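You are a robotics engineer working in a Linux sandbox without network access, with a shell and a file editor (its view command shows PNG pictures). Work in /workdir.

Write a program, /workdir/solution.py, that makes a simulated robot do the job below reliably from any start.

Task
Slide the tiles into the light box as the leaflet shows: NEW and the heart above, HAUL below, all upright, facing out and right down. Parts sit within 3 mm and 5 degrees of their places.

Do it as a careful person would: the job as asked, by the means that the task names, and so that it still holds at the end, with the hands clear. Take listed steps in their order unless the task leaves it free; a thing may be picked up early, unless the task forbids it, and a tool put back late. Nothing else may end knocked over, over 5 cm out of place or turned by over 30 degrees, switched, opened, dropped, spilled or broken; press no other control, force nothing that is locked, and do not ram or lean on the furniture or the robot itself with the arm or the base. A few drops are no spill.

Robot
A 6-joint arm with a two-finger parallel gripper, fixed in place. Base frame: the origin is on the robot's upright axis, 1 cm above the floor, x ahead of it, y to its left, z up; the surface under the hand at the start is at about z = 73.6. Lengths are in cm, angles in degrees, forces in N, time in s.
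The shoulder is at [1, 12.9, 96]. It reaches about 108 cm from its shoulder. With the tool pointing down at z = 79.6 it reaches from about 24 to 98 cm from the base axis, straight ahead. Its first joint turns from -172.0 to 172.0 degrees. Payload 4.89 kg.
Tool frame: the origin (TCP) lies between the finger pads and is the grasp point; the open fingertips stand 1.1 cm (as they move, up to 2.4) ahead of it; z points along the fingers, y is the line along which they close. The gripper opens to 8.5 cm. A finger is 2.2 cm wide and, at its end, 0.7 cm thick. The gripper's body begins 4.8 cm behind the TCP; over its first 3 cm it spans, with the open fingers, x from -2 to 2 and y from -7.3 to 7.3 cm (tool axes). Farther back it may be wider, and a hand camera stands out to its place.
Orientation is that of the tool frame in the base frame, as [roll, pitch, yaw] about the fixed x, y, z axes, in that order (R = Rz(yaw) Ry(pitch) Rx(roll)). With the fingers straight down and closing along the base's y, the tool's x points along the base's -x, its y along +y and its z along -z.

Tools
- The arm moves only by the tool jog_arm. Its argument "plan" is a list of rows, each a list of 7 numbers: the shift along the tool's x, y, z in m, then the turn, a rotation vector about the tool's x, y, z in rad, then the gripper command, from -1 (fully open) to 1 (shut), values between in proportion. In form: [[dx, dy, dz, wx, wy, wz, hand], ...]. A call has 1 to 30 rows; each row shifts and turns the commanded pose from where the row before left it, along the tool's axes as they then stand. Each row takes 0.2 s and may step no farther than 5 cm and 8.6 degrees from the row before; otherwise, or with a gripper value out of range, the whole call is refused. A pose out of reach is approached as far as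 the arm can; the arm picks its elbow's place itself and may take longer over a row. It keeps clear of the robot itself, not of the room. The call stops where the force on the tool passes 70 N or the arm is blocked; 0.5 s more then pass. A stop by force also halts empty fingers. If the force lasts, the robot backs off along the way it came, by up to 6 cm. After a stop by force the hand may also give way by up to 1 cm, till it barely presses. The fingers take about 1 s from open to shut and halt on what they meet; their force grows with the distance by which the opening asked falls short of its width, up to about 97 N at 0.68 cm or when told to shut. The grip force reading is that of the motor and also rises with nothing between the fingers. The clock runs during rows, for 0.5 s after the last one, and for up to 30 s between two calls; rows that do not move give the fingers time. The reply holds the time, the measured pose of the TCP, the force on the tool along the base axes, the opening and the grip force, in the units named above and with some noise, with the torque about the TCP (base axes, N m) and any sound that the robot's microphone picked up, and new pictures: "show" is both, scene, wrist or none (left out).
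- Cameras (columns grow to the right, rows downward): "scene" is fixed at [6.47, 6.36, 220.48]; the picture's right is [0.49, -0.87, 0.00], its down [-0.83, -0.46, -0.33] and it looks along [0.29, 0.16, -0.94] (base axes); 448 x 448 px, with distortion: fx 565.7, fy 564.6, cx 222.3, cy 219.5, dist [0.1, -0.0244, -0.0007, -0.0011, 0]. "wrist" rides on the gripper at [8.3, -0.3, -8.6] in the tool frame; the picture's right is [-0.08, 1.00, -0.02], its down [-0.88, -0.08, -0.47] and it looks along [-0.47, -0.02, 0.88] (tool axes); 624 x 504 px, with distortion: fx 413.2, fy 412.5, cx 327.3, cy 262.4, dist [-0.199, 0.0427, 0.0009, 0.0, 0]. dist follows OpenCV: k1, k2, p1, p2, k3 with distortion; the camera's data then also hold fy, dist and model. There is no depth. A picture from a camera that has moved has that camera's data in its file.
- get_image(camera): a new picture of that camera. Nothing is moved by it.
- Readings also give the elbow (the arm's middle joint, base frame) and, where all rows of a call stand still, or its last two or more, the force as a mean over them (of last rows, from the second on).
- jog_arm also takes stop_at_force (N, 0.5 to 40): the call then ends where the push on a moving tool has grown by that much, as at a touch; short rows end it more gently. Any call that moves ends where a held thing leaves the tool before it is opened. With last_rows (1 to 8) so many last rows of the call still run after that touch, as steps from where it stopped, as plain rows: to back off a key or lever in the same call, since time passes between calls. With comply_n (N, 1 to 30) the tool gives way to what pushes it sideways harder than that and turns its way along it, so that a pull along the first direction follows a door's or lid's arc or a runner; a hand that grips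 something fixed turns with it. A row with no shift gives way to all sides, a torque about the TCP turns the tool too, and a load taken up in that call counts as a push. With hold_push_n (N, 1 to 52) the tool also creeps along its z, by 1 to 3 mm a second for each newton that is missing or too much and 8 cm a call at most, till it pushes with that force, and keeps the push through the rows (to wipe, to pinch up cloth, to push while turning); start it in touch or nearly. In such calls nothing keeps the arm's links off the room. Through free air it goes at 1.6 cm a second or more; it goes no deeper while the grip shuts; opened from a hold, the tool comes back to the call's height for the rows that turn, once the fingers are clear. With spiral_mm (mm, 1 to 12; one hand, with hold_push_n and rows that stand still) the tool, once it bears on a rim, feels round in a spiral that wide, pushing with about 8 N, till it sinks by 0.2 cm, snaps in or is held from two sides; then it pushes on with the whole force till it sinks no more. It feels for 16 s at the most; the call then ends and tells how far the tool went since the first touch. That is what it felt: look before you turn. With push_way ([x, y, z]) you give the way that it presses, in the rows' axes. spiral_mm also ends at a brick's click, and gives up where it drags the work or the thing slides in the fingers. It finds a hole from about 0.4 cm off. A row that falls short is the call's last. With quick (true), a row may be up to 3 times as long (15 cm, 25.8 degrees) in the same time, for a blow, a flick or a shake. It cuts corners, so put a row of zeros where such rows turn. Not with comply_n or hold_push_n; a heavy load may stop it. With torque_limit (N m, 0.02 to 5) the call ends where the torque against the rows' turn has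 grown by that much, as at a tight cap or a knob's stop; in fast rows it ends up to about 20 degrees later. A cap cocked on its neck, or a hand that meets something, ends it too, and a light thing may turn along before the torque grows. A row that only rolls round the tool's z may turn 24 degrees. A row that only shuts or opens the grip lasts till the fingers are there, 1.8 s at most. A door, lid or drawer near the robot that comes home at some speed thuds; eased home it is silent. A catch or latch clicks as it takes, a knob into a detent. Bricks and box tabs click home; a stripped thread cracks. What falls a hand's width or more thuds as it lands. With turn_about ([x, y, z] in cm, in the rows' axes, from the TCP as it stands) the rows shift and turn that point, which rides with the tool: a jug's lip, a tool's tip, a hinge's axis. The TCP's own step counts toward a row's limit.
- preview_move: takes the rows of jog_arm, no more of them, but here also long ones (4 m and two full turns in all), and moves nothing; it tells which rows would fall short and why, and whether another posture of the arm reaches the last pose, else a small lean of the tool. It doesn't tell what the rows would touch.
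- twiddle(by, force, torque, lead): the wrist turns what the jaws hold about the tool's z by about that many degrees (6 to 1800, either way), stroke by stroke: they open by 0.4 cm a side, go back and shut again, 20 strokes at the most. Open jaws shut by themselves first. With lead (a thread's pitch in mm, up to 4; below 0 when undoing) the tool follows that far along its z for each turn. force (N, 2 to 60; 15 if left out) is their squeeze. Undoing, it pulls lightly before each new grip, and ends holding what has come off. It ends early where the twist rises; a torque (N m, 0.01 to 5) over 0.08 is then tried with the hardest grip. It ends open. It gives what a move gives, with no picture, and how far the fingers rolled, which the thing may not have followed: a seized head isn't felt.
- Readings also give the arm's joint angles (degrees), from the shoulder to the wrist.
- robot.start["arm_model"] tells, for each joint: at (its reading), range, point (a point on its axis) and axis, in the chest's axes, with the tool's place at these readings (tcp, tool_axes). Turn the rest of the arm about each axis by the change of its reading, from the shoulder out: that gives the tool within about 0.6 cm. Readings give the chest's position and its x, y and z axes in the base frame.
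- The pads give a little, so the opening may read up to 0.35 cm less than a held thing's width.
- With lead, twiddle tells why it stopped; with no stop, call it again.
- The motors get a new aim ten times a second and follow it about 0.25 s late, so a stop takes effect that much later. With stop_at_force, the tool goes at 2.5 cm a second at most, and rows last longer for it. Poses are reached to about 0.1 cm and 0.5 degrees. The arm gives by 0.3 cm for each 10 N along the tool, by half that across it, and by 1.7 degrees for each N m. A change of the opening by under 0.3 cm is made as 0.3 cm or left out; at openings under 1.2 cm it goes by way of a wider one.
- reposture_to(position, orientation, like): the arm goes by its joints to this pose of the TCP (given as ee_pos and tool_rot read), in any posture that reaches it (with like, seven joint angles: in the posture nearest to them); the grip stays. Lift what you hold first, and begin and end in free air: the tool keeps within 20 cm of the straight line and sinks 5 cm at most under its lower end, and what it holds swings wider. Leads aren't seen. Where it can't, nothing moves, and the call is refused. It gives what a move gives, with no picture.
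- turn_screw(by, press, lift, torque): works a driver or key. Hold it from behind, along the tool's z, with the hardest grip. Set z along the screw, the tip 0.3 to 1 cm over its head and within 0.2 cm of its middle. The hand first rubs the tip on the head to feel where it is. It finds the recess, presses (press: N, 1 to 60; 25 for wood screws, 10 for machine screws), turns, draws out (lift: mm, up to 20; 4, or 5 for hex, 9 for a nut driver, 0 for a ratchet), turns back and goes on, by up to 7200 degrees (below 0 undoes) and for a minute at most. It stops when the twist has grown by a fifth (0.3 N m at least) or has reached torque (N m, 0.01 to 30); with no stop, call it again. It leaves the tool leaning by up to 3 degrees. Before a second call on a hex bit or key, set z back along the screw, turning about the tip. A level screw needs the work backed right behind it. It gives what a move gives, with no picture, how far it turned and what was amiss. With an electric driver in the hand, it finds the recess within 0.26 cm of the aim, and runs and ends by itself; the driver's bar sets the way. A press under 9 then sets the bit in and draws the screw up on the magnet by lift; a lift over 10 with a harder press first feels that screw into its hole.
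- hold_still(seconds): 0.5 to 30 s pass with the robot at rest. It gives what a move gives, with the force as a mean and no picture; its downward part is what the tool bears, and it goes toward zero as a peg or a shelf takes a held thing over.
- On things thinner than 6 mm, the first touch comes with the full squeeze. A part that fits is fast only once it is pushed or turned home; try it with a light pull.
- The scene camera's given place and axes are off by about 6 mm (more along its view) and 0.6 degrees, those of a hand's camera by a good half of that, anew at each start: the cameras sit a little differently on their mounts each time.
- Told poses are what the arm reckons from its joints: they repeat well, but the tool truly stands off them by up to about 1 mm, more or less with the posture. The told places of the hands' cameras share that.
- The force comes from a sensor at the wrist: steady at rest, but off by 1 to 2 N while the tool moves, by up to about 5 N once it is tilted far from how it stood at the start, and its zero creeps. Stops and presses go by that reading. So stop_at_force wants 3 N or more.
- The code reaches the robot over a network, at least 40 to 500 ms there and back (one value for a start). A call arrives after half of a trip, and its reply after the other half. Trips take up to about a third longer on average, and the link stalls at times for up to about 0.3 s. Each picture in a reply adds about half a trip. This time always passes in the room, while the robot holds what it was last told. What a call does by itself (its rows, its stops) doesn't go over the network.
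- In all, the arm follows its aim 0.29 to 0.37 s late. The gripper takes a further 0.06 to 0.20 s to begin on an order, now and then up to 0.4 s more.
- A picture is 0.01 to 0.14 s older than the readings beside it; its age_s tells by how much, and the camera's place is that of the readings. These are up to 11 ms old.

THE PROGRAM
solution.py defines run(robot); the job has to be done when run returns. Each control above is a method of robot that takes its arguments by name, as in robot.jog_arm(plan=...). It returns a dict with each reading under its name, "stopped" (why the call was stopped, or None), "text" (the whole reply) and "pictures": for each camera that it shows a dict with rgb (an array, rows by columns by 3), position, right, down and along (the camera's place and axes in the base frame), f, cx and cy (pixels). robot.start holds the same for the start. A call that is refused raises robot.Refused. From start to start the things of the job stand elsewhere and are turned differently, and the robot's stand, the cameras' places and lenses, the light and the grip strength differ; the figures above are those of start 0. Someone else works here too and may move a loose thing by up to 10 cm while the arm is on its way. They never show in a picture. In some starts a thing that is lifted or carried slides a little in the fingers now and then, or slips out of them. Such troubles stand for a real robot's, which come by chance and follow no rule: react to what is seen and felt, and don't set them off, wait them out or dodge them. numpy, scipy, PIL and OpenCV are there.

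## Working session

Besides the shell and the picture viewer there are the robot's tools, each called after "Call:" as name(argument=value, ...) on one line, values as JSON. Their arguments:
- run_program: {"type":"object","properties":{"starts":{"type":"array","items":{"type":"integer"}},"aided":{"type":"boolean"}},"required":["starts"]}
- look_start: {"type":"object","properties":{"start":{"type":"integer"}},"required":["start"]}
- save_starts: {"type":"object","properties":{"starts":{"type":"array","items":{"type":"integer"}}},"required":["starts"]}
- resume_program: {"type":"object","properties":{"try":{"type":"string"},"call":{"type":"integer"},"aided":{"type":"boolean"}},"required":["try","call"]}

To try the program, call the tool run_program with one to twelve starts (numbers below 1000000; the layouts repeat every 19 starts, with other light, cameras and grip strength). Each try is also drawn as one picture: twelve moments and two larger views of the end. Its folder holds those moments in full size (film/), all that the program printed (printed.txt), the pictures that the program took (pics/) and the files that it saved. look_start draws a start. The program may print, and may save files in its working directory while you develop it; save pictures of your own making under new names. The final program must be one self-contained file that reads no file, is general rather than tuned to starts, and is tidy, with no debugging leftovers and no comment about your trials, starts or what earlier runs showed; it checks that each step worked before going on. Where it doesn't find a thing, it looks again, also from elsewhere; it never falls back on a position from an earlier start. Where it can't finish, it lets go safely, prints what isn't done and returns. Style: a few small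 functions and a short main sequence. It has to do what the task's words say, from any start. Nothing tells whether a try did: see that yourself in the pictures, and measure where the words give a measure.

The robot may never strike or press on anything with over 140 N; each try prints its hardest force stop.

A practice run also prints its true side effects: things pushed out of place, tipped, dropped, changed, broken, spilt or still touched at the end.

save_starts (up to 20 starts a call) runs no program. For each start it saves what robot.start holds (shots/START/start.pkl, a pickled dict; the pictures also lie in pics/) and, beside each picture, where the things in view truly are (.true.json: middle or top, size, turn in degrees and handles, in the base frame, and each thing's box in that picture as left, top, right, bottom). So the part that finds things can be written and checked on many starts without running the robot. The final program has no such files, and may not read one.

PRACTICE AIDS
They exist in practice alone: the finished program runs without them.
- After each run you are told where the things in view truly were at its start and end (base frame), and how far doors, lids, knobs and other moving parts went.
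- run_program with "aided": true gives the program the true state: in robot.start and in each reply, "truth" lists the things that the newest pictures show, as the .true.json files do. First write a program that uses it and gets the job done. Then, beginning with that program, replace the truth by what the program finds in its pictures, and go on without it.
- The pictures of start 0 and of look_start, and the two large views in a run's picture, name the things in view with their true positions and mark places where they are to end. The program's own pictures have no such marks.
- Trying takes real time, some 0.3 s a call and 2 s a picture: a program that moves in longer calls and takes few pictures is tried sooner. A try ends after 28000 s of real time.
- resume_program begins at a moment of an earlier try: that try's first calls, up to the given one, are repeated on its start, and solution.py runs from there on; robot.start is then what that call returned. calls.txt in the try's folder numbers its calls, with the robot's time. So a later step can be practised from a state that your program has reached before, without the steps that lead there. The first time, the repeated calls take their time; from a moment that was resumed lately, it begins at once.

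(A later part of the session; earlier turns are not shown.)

View /workdir/dev/a.png

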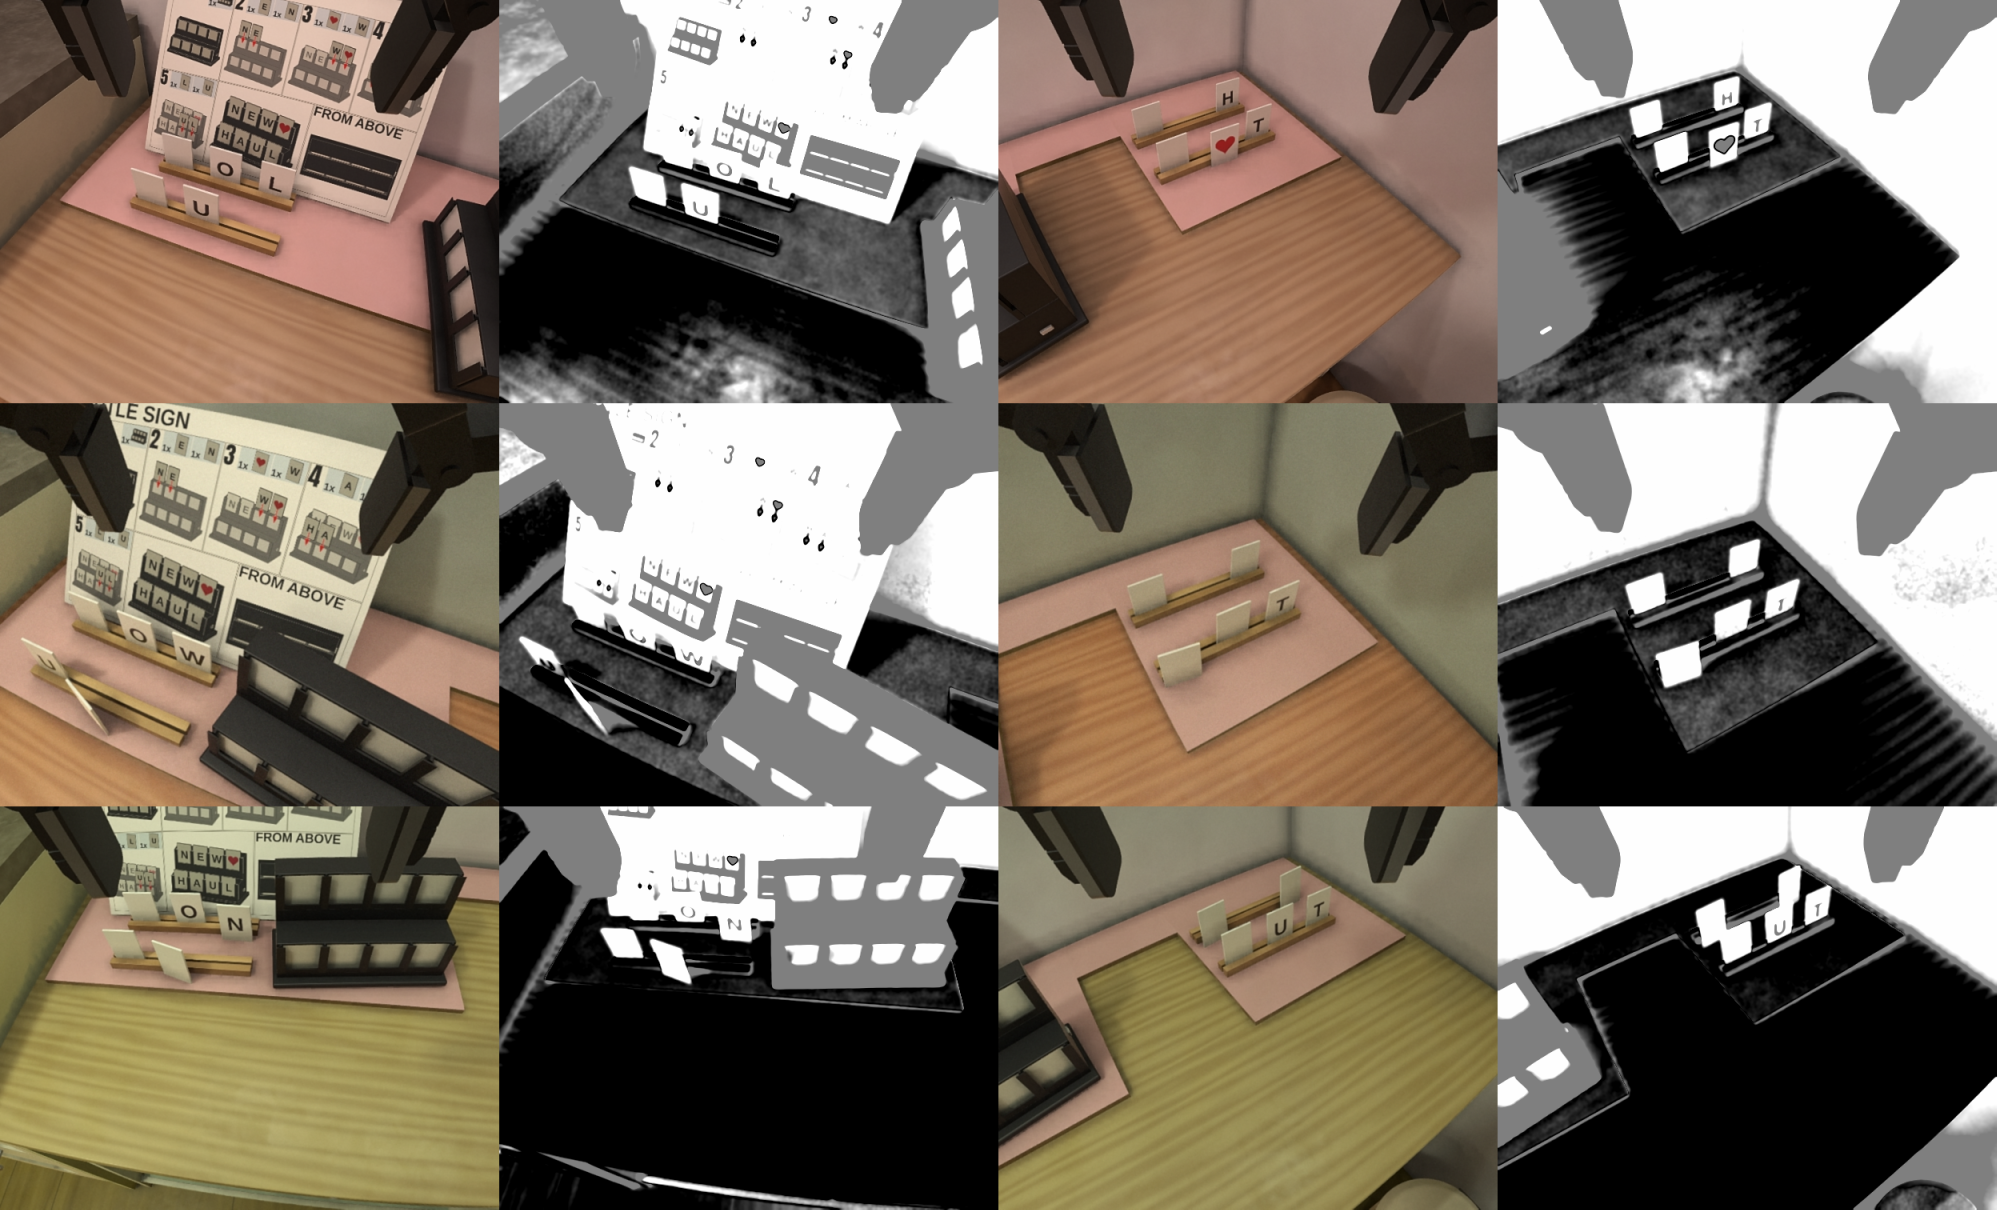

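```bash
cd /workdir && ls . src dev runs && cat src/a_geo.py src/b_see.py
```

```text
.:
dev
pics
runs
shots
solution.py
src
start0

dev:
a.png
aided.py
b.png
c.png
cache_009_start17
cache_010_start1
cache_010_start10
cache_010_start15
cache_010_start5
cache_010_start6
cache_010_start8
cal.pkl
e1.py
e2.py
e3.py
e4.py
e5.py
e6.py
e7.py
e8.py
e9.py
ev.py
f1.py
f2.py
f3.py
glyphs.pkl
head.py
kin.py
lib.py
m0.npy
m003.npy
m_scene0.png
m_scene1.png
m_wrist0.png
m_wrist1.png
m_wrist2.png
mont.py
room.pkl
sh2.py
show.py
sub.py
t1.py
t2.py
t3.py
tiles.pkl

runs:
002_start1
003_start0
005_start0
006_start0
007_start17
008_start17
009_start17
010_start1
010_start10
010_start15
010_start5
010_start6
010_start8

src:
a_geo.py
b_see.py
c_arm.py
d_find.py
"""Slide the letter tiles into the light box: NEW and the heart above, HAUL below.

Things are found by fitting block models to the edges in wrist pictures. A tile that can't go straight
into its slot (far away, fallen or unread) is first stood on the free desk. Units: cm, degrees, N.
"""
import copy

import cv2
import numpy as np
from numpy.linalg import inv, norm
from scipy.optimize import least_squares
from scipy.spatial.transform import Rotation


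class Setback(Exception):
    """A step didn't work."""


# ---------------------------------------------------------------- geometry

def place(x=0, y=0, z=0, yaw=0, pitch=0, roll=0):
    """A 4x4 pose, or a stack of them if the arguments are arrays."""
    values = np.stack(np.broadcast_arrays(x, y, z, roll, pitch, yaw), -1).astype(float)
    pose = np.tile(np.eye(4), values.shape[:-1] + (1, 1))
    pose[..., :3, :3] = Rotation.from_euler('xyz', values[..., 3:], degrees=True).as_matrix()
    pose[..., :3, 3] = values[..., :3]
    return pose


def apply(pose, points):
    return np.asarray(points) @ pose[..., :3, :3].swapaxes(-1, -2) + pose[..., None, :3, 3]


def turn_of(pose):
    return Rotation.from_matrix(pose[..., :3, :3]).as_rotvec()


def grid(*axes):
    return np.stack(np.meshgrid(*axes, indexing='ij'), -1).reshape(-1, len(axes)).astype(float)


def unit(vector):
    return vector / (norm(vector, axis=-1, keepdims=True) + 1e-9)


def bearing(vector):
    return np.degrees(np.arctan2(vector[1], vector[0]))


def wrap(angle):
    return (angle + 180) % 360 - 180


def ramp(value, zero, one):
    return np.clip((value - zero) / (one - zero), 0, 1)


class Body:
    """A rigid thing made of blocks (x0, x1, y0, y1, z0, z1), with points along their edges."""

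    def __init__(self, blocks, step):
        self.blocks, self.pose, self.letter = np.sort(np.reshape(blocks, (-1, 3, 2))), np.eye(4), None
        points, along = [], []
        for block in self.blocks:
            for axis, (low, high) in enumerate(block):
                ticks = np.linspace(low, high, 2 * int((high - low) / step) + 3)[1::2]
                points.append(grid(*block[:axis], ticks, *block[axis + 1:]))
                along.append(np.tile(np.eye(3)[axis], (len(points[-1]), 1)))
        self.points, self.along = np.concatenate(points), np.concatenate(along)

    def at(self, pose):
        body = copy.copy(self)
        body.pose = pose
        return body

    def distance(self, points):
        local = apply(inv(self.pose), points)[:, None]
        beyond = np.maximum(self.blocks[..., 0] - local, local - self.blocks[..., 1])
        return (norm(np.maximum(beyond, 0), axis=2) + np.minimum(beyond.max(2), 0)).min(1)

    def gap(self, other):
        return min(a.distance(apply(b.pose, b.points)).min() for a, b in ((self, other), (other, self)))

    def hides(self, eye, points, reach=0.995):
        """Whether the body cuts the lines of sight from the eye to the points."""
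        local = apply(inv(self.pose), np.vstack([eye, points]))
        cuts = (self.blocks - local[0, :, None]).T[..., None] / (local[1:] - local[0] + 1e-9).T[:, None]
        enter, leave = cuts.min(0).max(0), cuts.max(0).min(0)
        return ((0 < enter) & (enter < np.minimum(leave, reach))).any(0)

    def outline(self, eye):
        """Edge points on the silhouette (own frame) and the way outward at each (base frame)."""
        points = apply(self.pose, self.points)
        side = np.cross(unit(points - eye), self.along @ self.pose[:3, :3].T)
        left, right = (self.hides(eye, points + 0.01 * way * unit(side), 9) for way in (-1, 1))
        keep = (left != right) & (norm(side, axis=1) > 0.2)
        return self.points[keep], (unit(side) * np.where(left, 1, -1)[:, None])[keep]


def rim(xs, ys, zs, inset, count):
    """For points round a rectangle: each point, one a little along the rim and one inside it."""
    corners = grid(xs, ys, zs)[[0, 1, 3, 2], None]
    sides = np.roll(corners, -1, 0) - corners
    points = corners + sides * np.linspace(0, 1, 2 * count + 1)[1::2, None]
    return np.reshape([points, points + 0.1 * unit(sides), points + inset * unit(np.roll(sides, -1, 0))], (3, -1, 3))


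def glyph(stroke, width=4, height=25):
    """A dark letter on white, drawn from a stroke of x, y pairs. All in mm, at 2 pixels a mm."""
    canvas = np.full((76, 80), 255, np.uint8)
    points = np.int32(np.reshape(stroke, (-1, 2)) * (2, -2) + (40, height))
    cv2.polylines(canvas[38 - height:38 + height], [points], False, 0, 2 * width)
    return cv2.GaussianBlur(np.float32(canvas), (0, 0), 2.5)


def fingertip(width):
    """How far the fingertips stand ahead of the TCP at this opening."""
    return np.sqrt(5.715 ** 2 - (width / 2 - 0.5) ** 2) - 3.3


# ---------------------------------------------------------------- the things (x right, y back, z up)

TILE = Body([(-2.5, 2.5, -0.15, 0.15, -3.6, 3.6)], 0.4)
BOX = Body([(-12.55, 12.55, -5.82, 5.7, 0.3, 1.15), (-11.97, 11.97, -3.8, 4.68, 1.15, 7.38),
            (-11.97, 11.97, 1.2, 4.68, 7.38, 14.58), (-12, 12, -4.5, -3.8, 1.15, 2.8), (-12, 12, 0.5, 1.2, 8.8, 10)]
           + [(x - 0.6, x + 0.6, y, y + 0.7, z, z + 4.5)
              for x in np.arange(-2, 3) * 5.7 for y, z in ((-4.5, 2.8), (0.5, 10))], 0.6)
BOARD = Body([(-57.5, 57.5, -17.5, 17.5, -0.01, 0)], 1)
RACKS = Body([(-50, -20, -17, 0, -1, 1.5), (25, 55, -12, 10, -1, 1.5)], 200)
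SHEET = Body([(-21, 21, 0, 0.4, 0, 29.7)], 1)
LEAFLET = Body([(-21, 21, 0, 18, -0.7, 29.7)], 1)
# Round the board: the desk, the board's two wings, two walls, the cabinet and the shelf.
ROOM = Body([(-60, 58, -43, 18, -9, -1.2), (-57.5, 7, -17.5, 18, -9, -0.3), (25, 58, -17.5, 18, -9, -0.3),
             (-120, 70, 17.5, 40, -9, 90), (57.5, 80, -70, 18, -9, 90), (-120, -59, -47, 18, -9, 22),
             (-120, 58, -18, 18, 68, 90)], 200)

TILE_RIM = rim((-2.5, 2.5), 0, (-3.6, 3.6), 0.7, 5)
BOX_RIM = np.hstack([rim((-12, 12), (1.2, 4.7), 14.6, 1.2, 5), rim((-12, 12), (-3.8, 1.2), 7.4, 1.2, 5),
                     rim((-12.6, 12.6), (-5.8, 5.8), 0, 1.2, 5)])
BOARD_RIM = rim((-57.5, 57.5), (-17.5, 17.5), 0, 2.5, 12)
LEAFLET_RIM = rim((-21, 21), 0, (0, 29.7), 0.8, 12)

GLYPHS = {
    'N': glyph([-8, -13, -8, 13, 8, -13, 8, 13]),
    'E': glyph([9, 10.5, -7, 10.5, -7, 0, 8, 0, -7, 0, -7, -10.5, 9, -10.5]),
    'W': glyph([-14.5, 13, -7.5, -13, 0, 13, 7.5, -13, 14.5, 13]),
    'heart': glyph([-9, 7, 0, -4, 9, 7, 0, 2, -9, 7], 17, 36),
    'H': glyph([-8, -13, -8, 13, -8, 0, 8, 0, 8, 13, 8, -13]),
    'A': glyph([-10, -13, 0, 13, 10, -13, 6, -4, -6, -4]),
    'U': glyph([-8, 13, -8, -5, -5, -10, 0, -11, 5, -10, 8, -5, 8, 13]),
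    'L': glyph([-6, 13, -6, -10.5, 8, -10.5]),
    'O': glyph(10.5 * place(yaw=np.arange(0, 361, 20))[:, :2, 0], 4, 28),
    'T': glyph([-9, 10.5, 9, 10.5, 0, 10.5, 0, -13]),
}
# Where each tile sits in the box, in the leaflet's order.
SEATS = {letter: place(5.7 * (column - 1.5), y, z)
         for row, y, z in ((('N', 'E', 'W', 'heart'), 1, 13), (('H', 'A', 'U', 'L'), -4, 5.8))
         for column, letter in enumerate(row)}
SLOT_DEPTH = 5.2
from a_geo import *


# ---------------------------------------------------------------- pictures

class View:
    """A wrist picture. All views share the correction of the camera's mount and its white point."""
    mount, white = np.eye(4), np.full(3, 220.0)

    def __init__(self, picture, hand):
        self.lens, self.hand = picture, hand
        self.rgb = cv2.GaussianBlur(np.float32(picture['rgb']), (0, 0), 0.7)
        self.told = place(*picture['position'])
        self.told[:3, :3] = np.transpose([picture[axis] for axis in ('right', 'down', 'along')])

    @property
    def eye(self):
        return (self.told @ View.mount)[:3, 3]

    def project(self, points):
        k1, k2, p1, p2 = self.lens['dist'][:4]
        local = apply(inv(self.told @ View.mount), np.reshape(points, (-1, 3)))
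        x, y = np.clip(local[:, :2] / np.maximum(local[:, 2:], 1e-3), -2, 2).T
        r2 = x * x + y * y
        gain = np.where(r2 < 1.8, 1 + k1 * r2 + k2 * r2 * r2 + 2 * p1 * y + 2 * p2 * x, 2)
        column = self.lens['f'] * (x * gain + p2 * r2) + self.lens['cx']
        row = self.lens['fy'] * (y * gain + p1 * r2) + self.lens['cy']
        return np.stack([column, row], -1).reshape(np.shape(points)[:-1] + (2,))

    def frames(self, pixels):
        middle = np.array(self.rgb.shape[1::-1]) / 2
        return (abs(pixels[..., 0] - middle[0]) < middle[0] - 5) & (abs(pixels[..., 1] - middle[1]) < middle[1] - 5)

    def hidden(self, points, things):
        return np.any([body.hides(self.eye, points) for body in things], 0)

    def sees(self, points, things):
        return self.frames(self.project(points)) & ~self.hidden(points, [self.hand, *things])

    def sample(self, pixels):
        return cv2.remap(self.rgb, np.float32(pixels), None, cv2.INTER_LINEAR, borderMode=cv2.BORDER_REPLICATE)

    def lookup(self, image, pixels):
        framed = self.frames(pixels)
        index = np.rint(pixels * framed[..., None]).astype(int)
        return image[index[..., 1], index[..., 0]] * framed

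    def colour(self, name):
        """Per pixel: 1 for the named colour, -1 for one that rules it out, 0 for neither."""
        red, green, blue = np.log((cv2.GaussianBlur(self.rgb, (0, 0), 1.2) + 1) / View.white).transpose(2, 0, 1)
        rosy, woody = ramp(red - green, 0.13, 0.22), ramp(green - blue, 0.11, 0.19)
        light = ramp(green, -1, -0.75)
        return {'black': 1 - 2 * light, 'white': light * (1 - 2 * np.maximum(rosy, woody)),
                'pink': light * (rosy * (1 - woody) * (red - green < 0.45) - woody)}[name]

    def edges(self, blur):
        """Strength and direction (as a doubled complex angle) of the edges near each pixel."""
        gy, gx = np.gradient(cv2.GaussianBlur(self.rgb, (0, 0), 1), axis=(0, 1))
        field = ((gx + 1j * gy) ** 2).sum(2) / ((gx * gx + gy * gy).sum(2) + 60)
        return cv2.GaussianBlur(np.dstack([field.real, field.imag]), (0, 0), blur) @ (1, 1j)

    def match(self, body, others, reach):
        """Points of the body's visible outline, the edge pixels found for them, their normals and distances."""
        local, outward = body.outline(self.eye)
        points = apply(body.pose, local)
        seen = self.sees(points + 0.2 * outward, others) & self.sees(points - 0.1 * outward, others)
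        pixels = self.project(points)
        along = unit(self.project(points + 0.01 * np.cross(unit(points - self.eye), outward)) - pixels)
        normal = along[:, ::-1] * (1, -1)
        steps = np.arange(-reach - 1, reach + 1.1, 0.25)
        across = pixels[:, None] + steps[:, None] * normal[:, None]
        profile = np.mean([self.sample(across + shift * along[:, None]) for shift in range(-2, 3)], 0)
        drop, steps = profile[:, :-8] - profile[:, 8:], steps[5:-5]
        darker = body.blocks is BOX.blocks
        strength = norm(drop, axis=2) * np.where((drop.sum(2) < 0) == darker, 1, 0.4)
        middle = strength[:, 1:-1]
        peaks = (middle >= strength[:, :-2]) & (middle > strength[:, 2:]) & (middle > np.maximum(8, 0.25 * middle.max(1, keepdims=True)))
        offset = steps[(peaks * np.sqrt(middle) * np.exp(-(steps / reach) ** 2)).argmax(1)]
        return local[seen], (pixels + offset[:, None] * normal)[seen], (normal * peaks.any(1)[:, None])[seen], offset[seen]


def fit(body, views, others, give, reaches, calibrate=False):
    """Move the body, by about give per axis, till its outline lies on the edges in the views."""
    start, mount = body.pose, View.mount

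    def misfit(change):
        body.pose = start @ place(*change[:6] * give)
        if calibrate:
            View.mount = mount @ place(*change[6:])
        return np.concatenate([0.3 * change] + [((view.project(apply(body.pose, local)) - pixels) * normal).sum(1)
                                                for view, (local, pixels, normal, _) in zip(views, matches)])

    change = np.zeros(12 if calibrate else 6)
    for reach in reaches:
        matches = [view.match(body, others, reach) for view in views]
        change = least_squares(misfit, change, loss='cauchy', f_scale=reach / 4, max_nfev=12).x
        misfit(change)


def support(body, views, others):
    """The share of the body's visible outline that lies on edges in the views."""
    offsets = np.concatenate([view.match(body, others, 7)[3] for view in views])
    return np.sum(abs(offsets) < 1.6) / (len(offsets) + 4)


def search(face, colour, views, others, poses, give, blur, accept, patience):
    """Yield what accept makes of the poses at which a face of this colour shows its rim best."""
    maps = [(view, view.colour(colour), view.edges(blur)) for view in views]

    def score(poses):
        points = apply(poses, face[:, None])
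        total, count = np.zeros(len(poses)), np.ones(len(poses))
        for view, tint, edges in maps:
            shown = view.frames(view.project(points[0])).mean(1) * ~view.hidden(poses[:, :3, 3], others)
            on, beside, within = view.project(points[:, shown > 0])
            edge = -(view.lookup(edges, on) * (unit(beside - on) @ (1, -1j)) ** 2).real
            inside = view.lookup(tint, within)
            total[shown > 0] += (inside * np.where(inside > 0, edge, 0.3)).mean(1)
            count += shown
        return total / count

    scores = np.concatenate([score(part) for part in np.array_split(poses, len(poses) // 500 + 1)])
    marks, random = apply(poses, face[0, ::5]), np.random.default_rng(0)
    while patience and scores.max(initial=0) > 0.02:
        alike = norm(marks - marks[scores.argmax()], axis=2).max(1) < 4 * give[0]
        best = poses[alike][np.argsort(-scores[alike])[:8]]
        for shrink in np.geomspace(1, 0.2, 7):
            jitter = random.normal(size=(30 * len(best), 6)) * give * shrink
            tries = np.concatenate([best, best.repeat(30, 0) @ place(*jitter.T)])
            best = tries[np.argsort(-score(tries))[:8]]
        scores[alike], found = -1, accept(best[0])
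        if found:
            scores[found.distance(poses[:, :3, 3]) < 1.5] = -1
            yield found
        else:
            patience -= 1


def legible(pose, eye):
    """Whether a letter on a face at this pose is big enough to read from the eye."""
    sight = eye - pose[:3, 3]
    return -sight @ pose[:3, 1] > 0.009 * (sight ** 2).sum(-1)


def read(pose, views, others):
    """Every letter's match with a face at this pose, best first: (score, letter, height error)."""
    face = grid(np.arange(2.3, -2.26, -0.05), -0.15, np.arange(-2.3, 2.26, 0.05))[:, ::-1].reshape(92, 92, 3)
    matches = []
    for view in views:
        if legible(pose, view.eye) and view.sees(apply(pose, grid((-1.2, 0, 1.2), -0.2, (-1.2, 0, 1.2))), others).all():
            patch = view.sample(view.project(apply(pose, face)))[..., 1]
            patch = patch / np.float32(np.percentile(patch, 85, axis=1, keepdims=True) + 1)
            for letter, template in GLYPHS.items():
                _, score, _, (_, row) = cv2.minMaxLoc(cv2.matchTemplate(patch, template, cv2.TM_CCOEFF_NORMED))
                matches.append((score, letter, (8 - row) * 0.05))
    return sorted(matches, reverse=True)
```

```bash
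cd /workdir && cat src/c_arm.py src/d_find.py
```

```text
from b_see import *


# ---------------------------------------------------------------- the arm

class Arm:
    """Moves the hand, and what it holds, round the things that the scene knows."""

    def __init__(self, robot, scene):
        model, chest = robot.start['arm_model'], np.array(robot.start['chest position'])
        joints = [i for i, (low, high) in enumerate(model['range']) if high > low]
        self.zero, self.limits, self.axes = (np.array(model[key], float)[joints] for key in ('at', 'range', 'axis'))
        self.limits += (10, -10)
        self.limits[1, 0] = -13  # leaning farther back, the upper arm nears the robot's body
        self.pivots, self.home = np.array(model['point'])[joints] + chest, place(*(model['tcp'] + chest))
        self.home[:3, :3] = np.transpose(model['tool_axes'])
        self.robot, self.scene, self.grip = robot, scene, None
        self.note(robot.start)
        self.aim, self.opening = self.pose, 8.5
        self.camera = apply(inv(self.pose), [robot.start['pictures']['wrist']['position']])[0]

    def note(self, reply):
        self.pose, self.width = place(*reply['ee_pos'], *reply['tool_rot'][::-1]), reply['gripper_width']

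    def hand(self, width):
        tip, (x, y, z) = fingertip(width), self.camera
        fingers = [(-half, half, side * width / 2, side * (width / 2 + thick), tip - back, tip - front)
                   for side in (-1, 1) for half, thick, front, back in ((1.1, 0.8, 0, 2), (1.2, 1.5, 2, 4), (2, 3.6, 4, 6.5))]
        return Body(fingers + [(-2.1, 2.1, -7.3, 7.3, -8, tip - 6.5), (-4.2, 4.2, -6, 6, -18, -7),
                               (2, x + 3, y - 3, y + 3, z - 5, z + 1.2)], 1)

    def chain(self, angles):
        """The tool's pose and each joint's pivot and axis at these joint angles."""
        moved, pivots, axes = np.eye(4), [], []
        for pivot, axis, angle in zip(self.pivots, self.axes, np.radians(angles - self.zero)):
            pivots.append(moved[:3, :3] @ pivot + moved[:3, 3])
            axes.append(moved[:3, :3] @ axis)
            moved[:3, :3] = moved[:3, :3] @ cv2.Rodrigues(axis * angle)[0]
            moved[:3, 3] = pivots[-1] - moved[:3, :3] @ pivot
        return moved @ self.home, np.array(pivots), np.array(axes)

    def solve(self, pose):
        """Joint angles for a pose of the tool, and whether they reach it within their limits."""
        swing = bearing(pose[:, 3]) - 10
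        angles = np.array([swing, 10, 85, 95, 90, wrap(swing + 90 - bearing(pose[:, 1]))])
        for _ in range(16):
            tool, pivots, axes = self.chain(angles)
            error = np.r_[(pose - tool)[:3, 3] / 30, cv2.Rodrigues(pose[:3, :3] @ tool[:3, :3].T)[0][:, 0]]
            if abs(error).max() < 1e-3:
                return angles, np.all((self.limits[:, 0] < angles) & (angles < self.limits[:, 1]))
            rates = np.c_[np.cross(axes, tool[:3, 3] - pivots) / 30, axes]
            change = np.degrees(np.linalg.solve(rates @ rates.T + 1e-4 * np.eye(6), rates @ error))
            angles += change * min(1, 20 / abs(change).max())
            angles[2], angles[5] = max(angles[2], 5), wrap(angles[5])
        return angles, False

    def clears(self, pose, parts, things, margin):
        """Whether the tool can take this pose with its parts and the wrist clear of the things."""
        angles, reached = self.solve(pose)
        return reached and all(
            thing.distance(self.chain(angles)[1][2:]).min() > 7
            and all(part.at(pose @ part.pose).gap(thing) > margin for part in parts) for thing in things)

    def line(self, start, goal, step):
        """Poses along a straight line, spinning the way round that the last joint allows."""
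        first, last = self.solve(start)[0], self.solve(goal)[0]
        spin = wrap(bearing(goal[:, 1]) - bearing(start[:, 1]))
        spin += 360 * round((last[0] - last[5] - first[0] + first[5] - spin) / 360)
        lean, shift = turn_of(inv(start) @ place(yaw=-spin) @ goal), (goal - start)[:3, 3]
        count = int(max(norm(shift) / step, (abs(spin) + np.degrees(norm(lean))) / 8)) + 1
        share = np.minimum(np.arange(1, count + 2) / count, 1)
        poses = place(yaw=spin * share) @ start
        poses[:, :3, :3] = poses[:, :3, :3] @ Rotation.from_rotvec(np.outer(share, lean)).as_matrix()
        poses[:, :3, 3] = start[:3, 3] + np.outer(share, shift)
        return poses

    def follow(self, poses, **options):
        """Run through the poses; False if a touch or a limit ends it early."""
        steps = inv(np.concatenate([[self.aim], poses[:-1]])) @ poses
        rows = np.c_[steps[:, :3, 3] / 100, turn_of(steps), np.full(len(steps), 1 - self.opening / 4.25)]
        for first in range(0, len(rows), 30):
            reply = self.robot.jog_arm(plan=rows[first:first + 30].tolist(), **options)
            self.note(reply)
            short = reply['stopped'] or 'out of reach' in reply['text']
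            self.aim = self.pose if short else poses[first:first + 30][-1]
            if self.grip and not self.grip.holds(self.width):
                self.grip = None
                raise Setback('the tile slipped out of the fingers')
            if short:
                return False
        return True

    def go(self, goal, step=2, **options):
        return self.follow(self.line(self.aim, goal, step), **options)

    def trim(self):
        """Take out what the measured pose lacks of the aim."""
        goal, self.aim = self.aim, self.pose
        self.go(goal)

    def jaws(self, opening):
        self.opening = opening
        self.go(self.aim)

    def above(self, pose):
        """A pose at travelling height over this one, nearer in or farther out if it has to be."""
        rise = max(self.scene.room.pose[2, 3] + 28 - pose[2, 3], 0)
        raised = [place(*(out * unit(pose[:2, 3])), rise) @ pose for out in (0, -3, 3, -6, -9)]
        return next((high for high in raised if self.solve(high)[1]), raised[0])

    def route(self, goal):
        """A free path to the goal: straight, over the top, or by way of the middle of the arm's reach."""
        parts = [self.hand(max(self.opening, self.width))] + ([TILE.at(inv(self.grip.pose))] if self.grip else [])
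        ends = [self.above(self.aim), self.above(goal)]
        hubs = [place(*(62 * unit(end[:2, 3])), end[2, 3], bearing(end[:, 1]) - 90, 180) for end in ends]
        for stops in ([], ends, [ends[0], *hubs, ends[1]])[bool(self.grip):]:
            poses = np.concatenate([self.line(a, b, 4) for a, b in zip([self.aim, *stops], [*stops, goal])])
            margins = np.minimum(0.25 * norm((poses - self.aim)[:, :3, 3], axis=1) - 0.5, 1.2)
            if all(self.clears(pose, parts, self.scene.things(), margin) for pose, margin in zip(poses[1:], margins[1:])):
                return poses
        return None

    def travel(self, goal):
        poses = self.route(goal)
        if poses is None or not self.follow(poses):
            raise Setback('the way is not free')

    def picture(self):
        self.go(self.aim)
        return View(self.robot.get_image(camera='wrist')['pictures']['wrist'], self.hand(self.width).at(self.pose))

    def look(self, target, wish, subject=None, face=None):
        """A list with a picture of the target from about target + wish, or an empty one if there is no such view."""
        azimuth, polar, scale, yaw = grid(range(0, 360, 15), range(2, 60, 6), (0.85, 1, 1.3), range(0, 360, 30)).T
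        back = place(yaw=azimuth, pitch=polar)[:, :3, 2]
        eyes, poses = target + back * scale[:, None] * norm(wish), place(yaw=yaw, pitch=180)
        gaze = poses[:, :3, :3] @ unit(np.array([-0.35, 0, 1]))
        lean = np.arccos(np.clip(-(gaze * back).sum(1), -1, 1))
        poses[:, :3, :3] = Rotation.from_rotvec(unit(np.cross(back, gaze)) * lean[:, None]).as_matrix() @ poses[:, :3, :3]
        poses[:, :3, 3] = eyes - poses[:, :3, :3] @ self.camera
        off = norm(eyes - target - wish, axis=1)
        cost = off + 8 * lean + abs(wrap(yaw + 90 - bearing(self.aim[:, 1]))) / 60
        usable = (off < 1.2 * norm(wish)) & (lean < 0.8) & (face is None or legible(face, eyes))
        for spot in target + grid((-1, 1), (-1, 1), 0.5) if face is None else apply(face, grid((-1.5, 1.5), -0.2, (-1.5, 1.5))):
            usable &= ~np.any([thing.hides(spot, eyes) for thing in self.scene.things(subject)], 0)
        hand = [self.hand(max(self.opening, self.width))]
        for pose in poses[usable][np.argsort(cost[usable])]:
            if self.clears(pose, hand, self.scene.things(), 2) and (path := self.route(pose)) is not None:
                return [self.picture()] if self.follow(path) else []
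        return []
from c_arm import *


# ---------------------------------------------------------------- finding things

class Scene:
    """What has been found so far."""

    def __init__(self):
        self.room = self.leaflet = self.box = None
        self.tiles, self.seated = [], []

    def seat(self, letter):
        return self.box.pose @ SEATS[letter]

    def things(self, but=None):
        seated = [TILE.at(self.seat(letter)) for letter in self.seated]
        return [thing for thing in (self.room, self.leaflet, self.box, *self.tiles, *seated) if thing not in (None, but)]


def find_one(name, model, face, colour, views, poses, give, others):
    """The best supported placing of a model, starting from these poses."""
    def accept(pose):
        body = model.at(pose)
        fit(body, views, others, give, (14, 9, 5, 3))
        return body

    found = [body for _, body in zip(range(3), search(face, colour, views, [], poses, give, 7, accept, 1))]
    if not found:
        raise Setback(f'the {name} is not in sight')
    return max(found, key=lambda body: support(body, views, others))


def find_fixtures(scene, views):
    """Find the board, which places the furniture, and the leaflet and the light box."""
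    spots = place(*grid(range(35, 90, 2), range(5, 70, 2), 75, range(-75, -10, 4)).T)
    board = find_one('board', BOARD, BOARD_RIM, 'pink', views, spots, (1.5, 1.5, 1, 2, 0, 0), []).pose
    spots = board @ place(*grid(range(-40, 42, 2), range(-36, 14, 2), 0, range(0, 360, 12)).T)
    box = find_one('light box', BOX, BOX_RIM, 'black', views, spots, (1, 1, 1, 5, 0, 0), [])
    spots = board @ place(*grid(np.arange(-45, 45, 1.5), np.arange(-15, 9, 1.5), 0.6, range(-20, 21, 5), 0, -30).T)
    leaflet = find_one('leaflet', SHEET, LEAFLET_RIM, 'white', views, spots, (0.7, 0.7, 0.2, 1, 0, 0), [box])
    scene.room, scene.leaflet, scene.box = ROOM.at(board), LEAFLET.at(leaflet.pose), box


def survey(arm, scene):
    """Look along the desk and round the box, and calibrate the camera on the box. Returns the views."""
    for radius in (51, 54, 52):
        sweep = [place(6, 0, 109, swing) @ place(radius, pitch=162) for swing in (85, 67, 49, 31, 13)]
        views = []
        for pose in sweep:
            arm.travel(pose) if scene.room else arm.go(pose, 4)
            views.append(arm.picture())
        pixels = np.concatenate([view.rgb[::4, ::4].reshape(-1, 3) for view in views])
        View.white = np.median(pixels[pixels.min(1) >= np.percentile(pixels.min(1), 94)], 0)
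        find_fixtures(scene, views)
        box, close = scene.box, []
        for wish in ((0, -16, 24), (15, -6, 23), (0, 0, 27), (-15, -6, 23)):
            close += arm.look(box.pose[:3, 3] + (0, 0, 9), box.pose[:3, :3] @ wish, box)
        fit(box, views + close, scene.things(box)[2:], (1, 1, 1, 3, 1, 1), (24, 16, 10, 6, 3, 2), calibrate=True)
        if len(close) > 2 and all(support(box, [view], scene.things(box)[2:]) > 0.55 for view in close):
            find_fixtures(scene, views + close)
            scene.box = box
            return views + close
        View.mount = np.eye(4)
    raise Setback('the light box could not be measured')


def measure(scene, tile, views):
    """Fit a tile to the views and square it up if it stands or lies level. False if it isn't there."""
    others = scene.things(tile) + ([RACKS.at(scene.room.pose)] if abs(tile.pose[2, 2]) > 0.95 else [])
    fit(tile, views, others, (0.5, 0.5, 0.3, 4, 2, 2), (8, 5, 3))
    roll, pitch, yaw = Rotation.from_matrix(tile.pose[:3, :3]).as_euler('xyz', degrees=True)
    pitch, roll = (90 * round(angle / 90) if abs(wrap(4 * angle)) < 10 else angle for angle in (pitch, roll))
    tile.pose = place(*tile.pose[:3, 3], yaw, pitch, roll)
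    fit(tile, views, others, (0.3, 0.3, 0.3, 0, 0, 0), (3, 2))
    return support(tile, views, others) > 0.65


def name_tile(scene, tile, views):
    """Read the tile's letter if a view shows it, and turn its pose to match."""
    readings = [(score - handicap, letter, tile.pose @ flip)
                for flip, handicap in ((place(), 0), (place(yaw=180), 0), (place(pitch=180), 0.06), (place(roll=180), 0.06))
                for score, letter, _ in read(tile.pose @ flip, views, scene.things(tile))[:1]]
    score, letter, pose = max(readings, key=lambda reading: reading[0], default=(0, None, None))
    if score > 0.72:
        tile.letter, tile.pose = letter, pose


def find_tiles(scene, views, points, turns):
    """Add the tiles that the views show with their upper part at one of the points, in about one of the turns."""
    def accept(pose):
        tile = TILE.at(pose)
        if measure(scene, tile, views) and scene.leaflet.distance(tile.pose[None, :3, 3])[0] > 0.6 \
                and all(tile.gap(thing) > -0.4 for thing in scene.things()) \
                and all(norm((tile.pose - thing.pose)[:3, 3]) > 1.5 for thing in scene.things()):
            return tile

    points = points[np.all([thing.distance(points) > (1 if thing is scene.leaflet else 0) for thing in scene.things()], 0)]
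    votes = [view.sees(points, scene.things()) * view.lookup(view.colour('white'), view.project(points)) for view in views]
    points = points[(np.sum(votes, 0) > 0.9) & (np.sum(np.less(votes, -0.5), 0) <= len(views) // 6)]
    poses = np.reshape([place(*point) @ turns @ place(z=-2.6) for point in points], (-1, 4, 4))
    for tile in search(TILE_RIM, 'white', views, scene.things(), poses, (0.5, 0.5, 0.2, 7, 1, 1), 3, accept, 15):
        scene.tiles.append(tile)
        tile.views = list(views)
```

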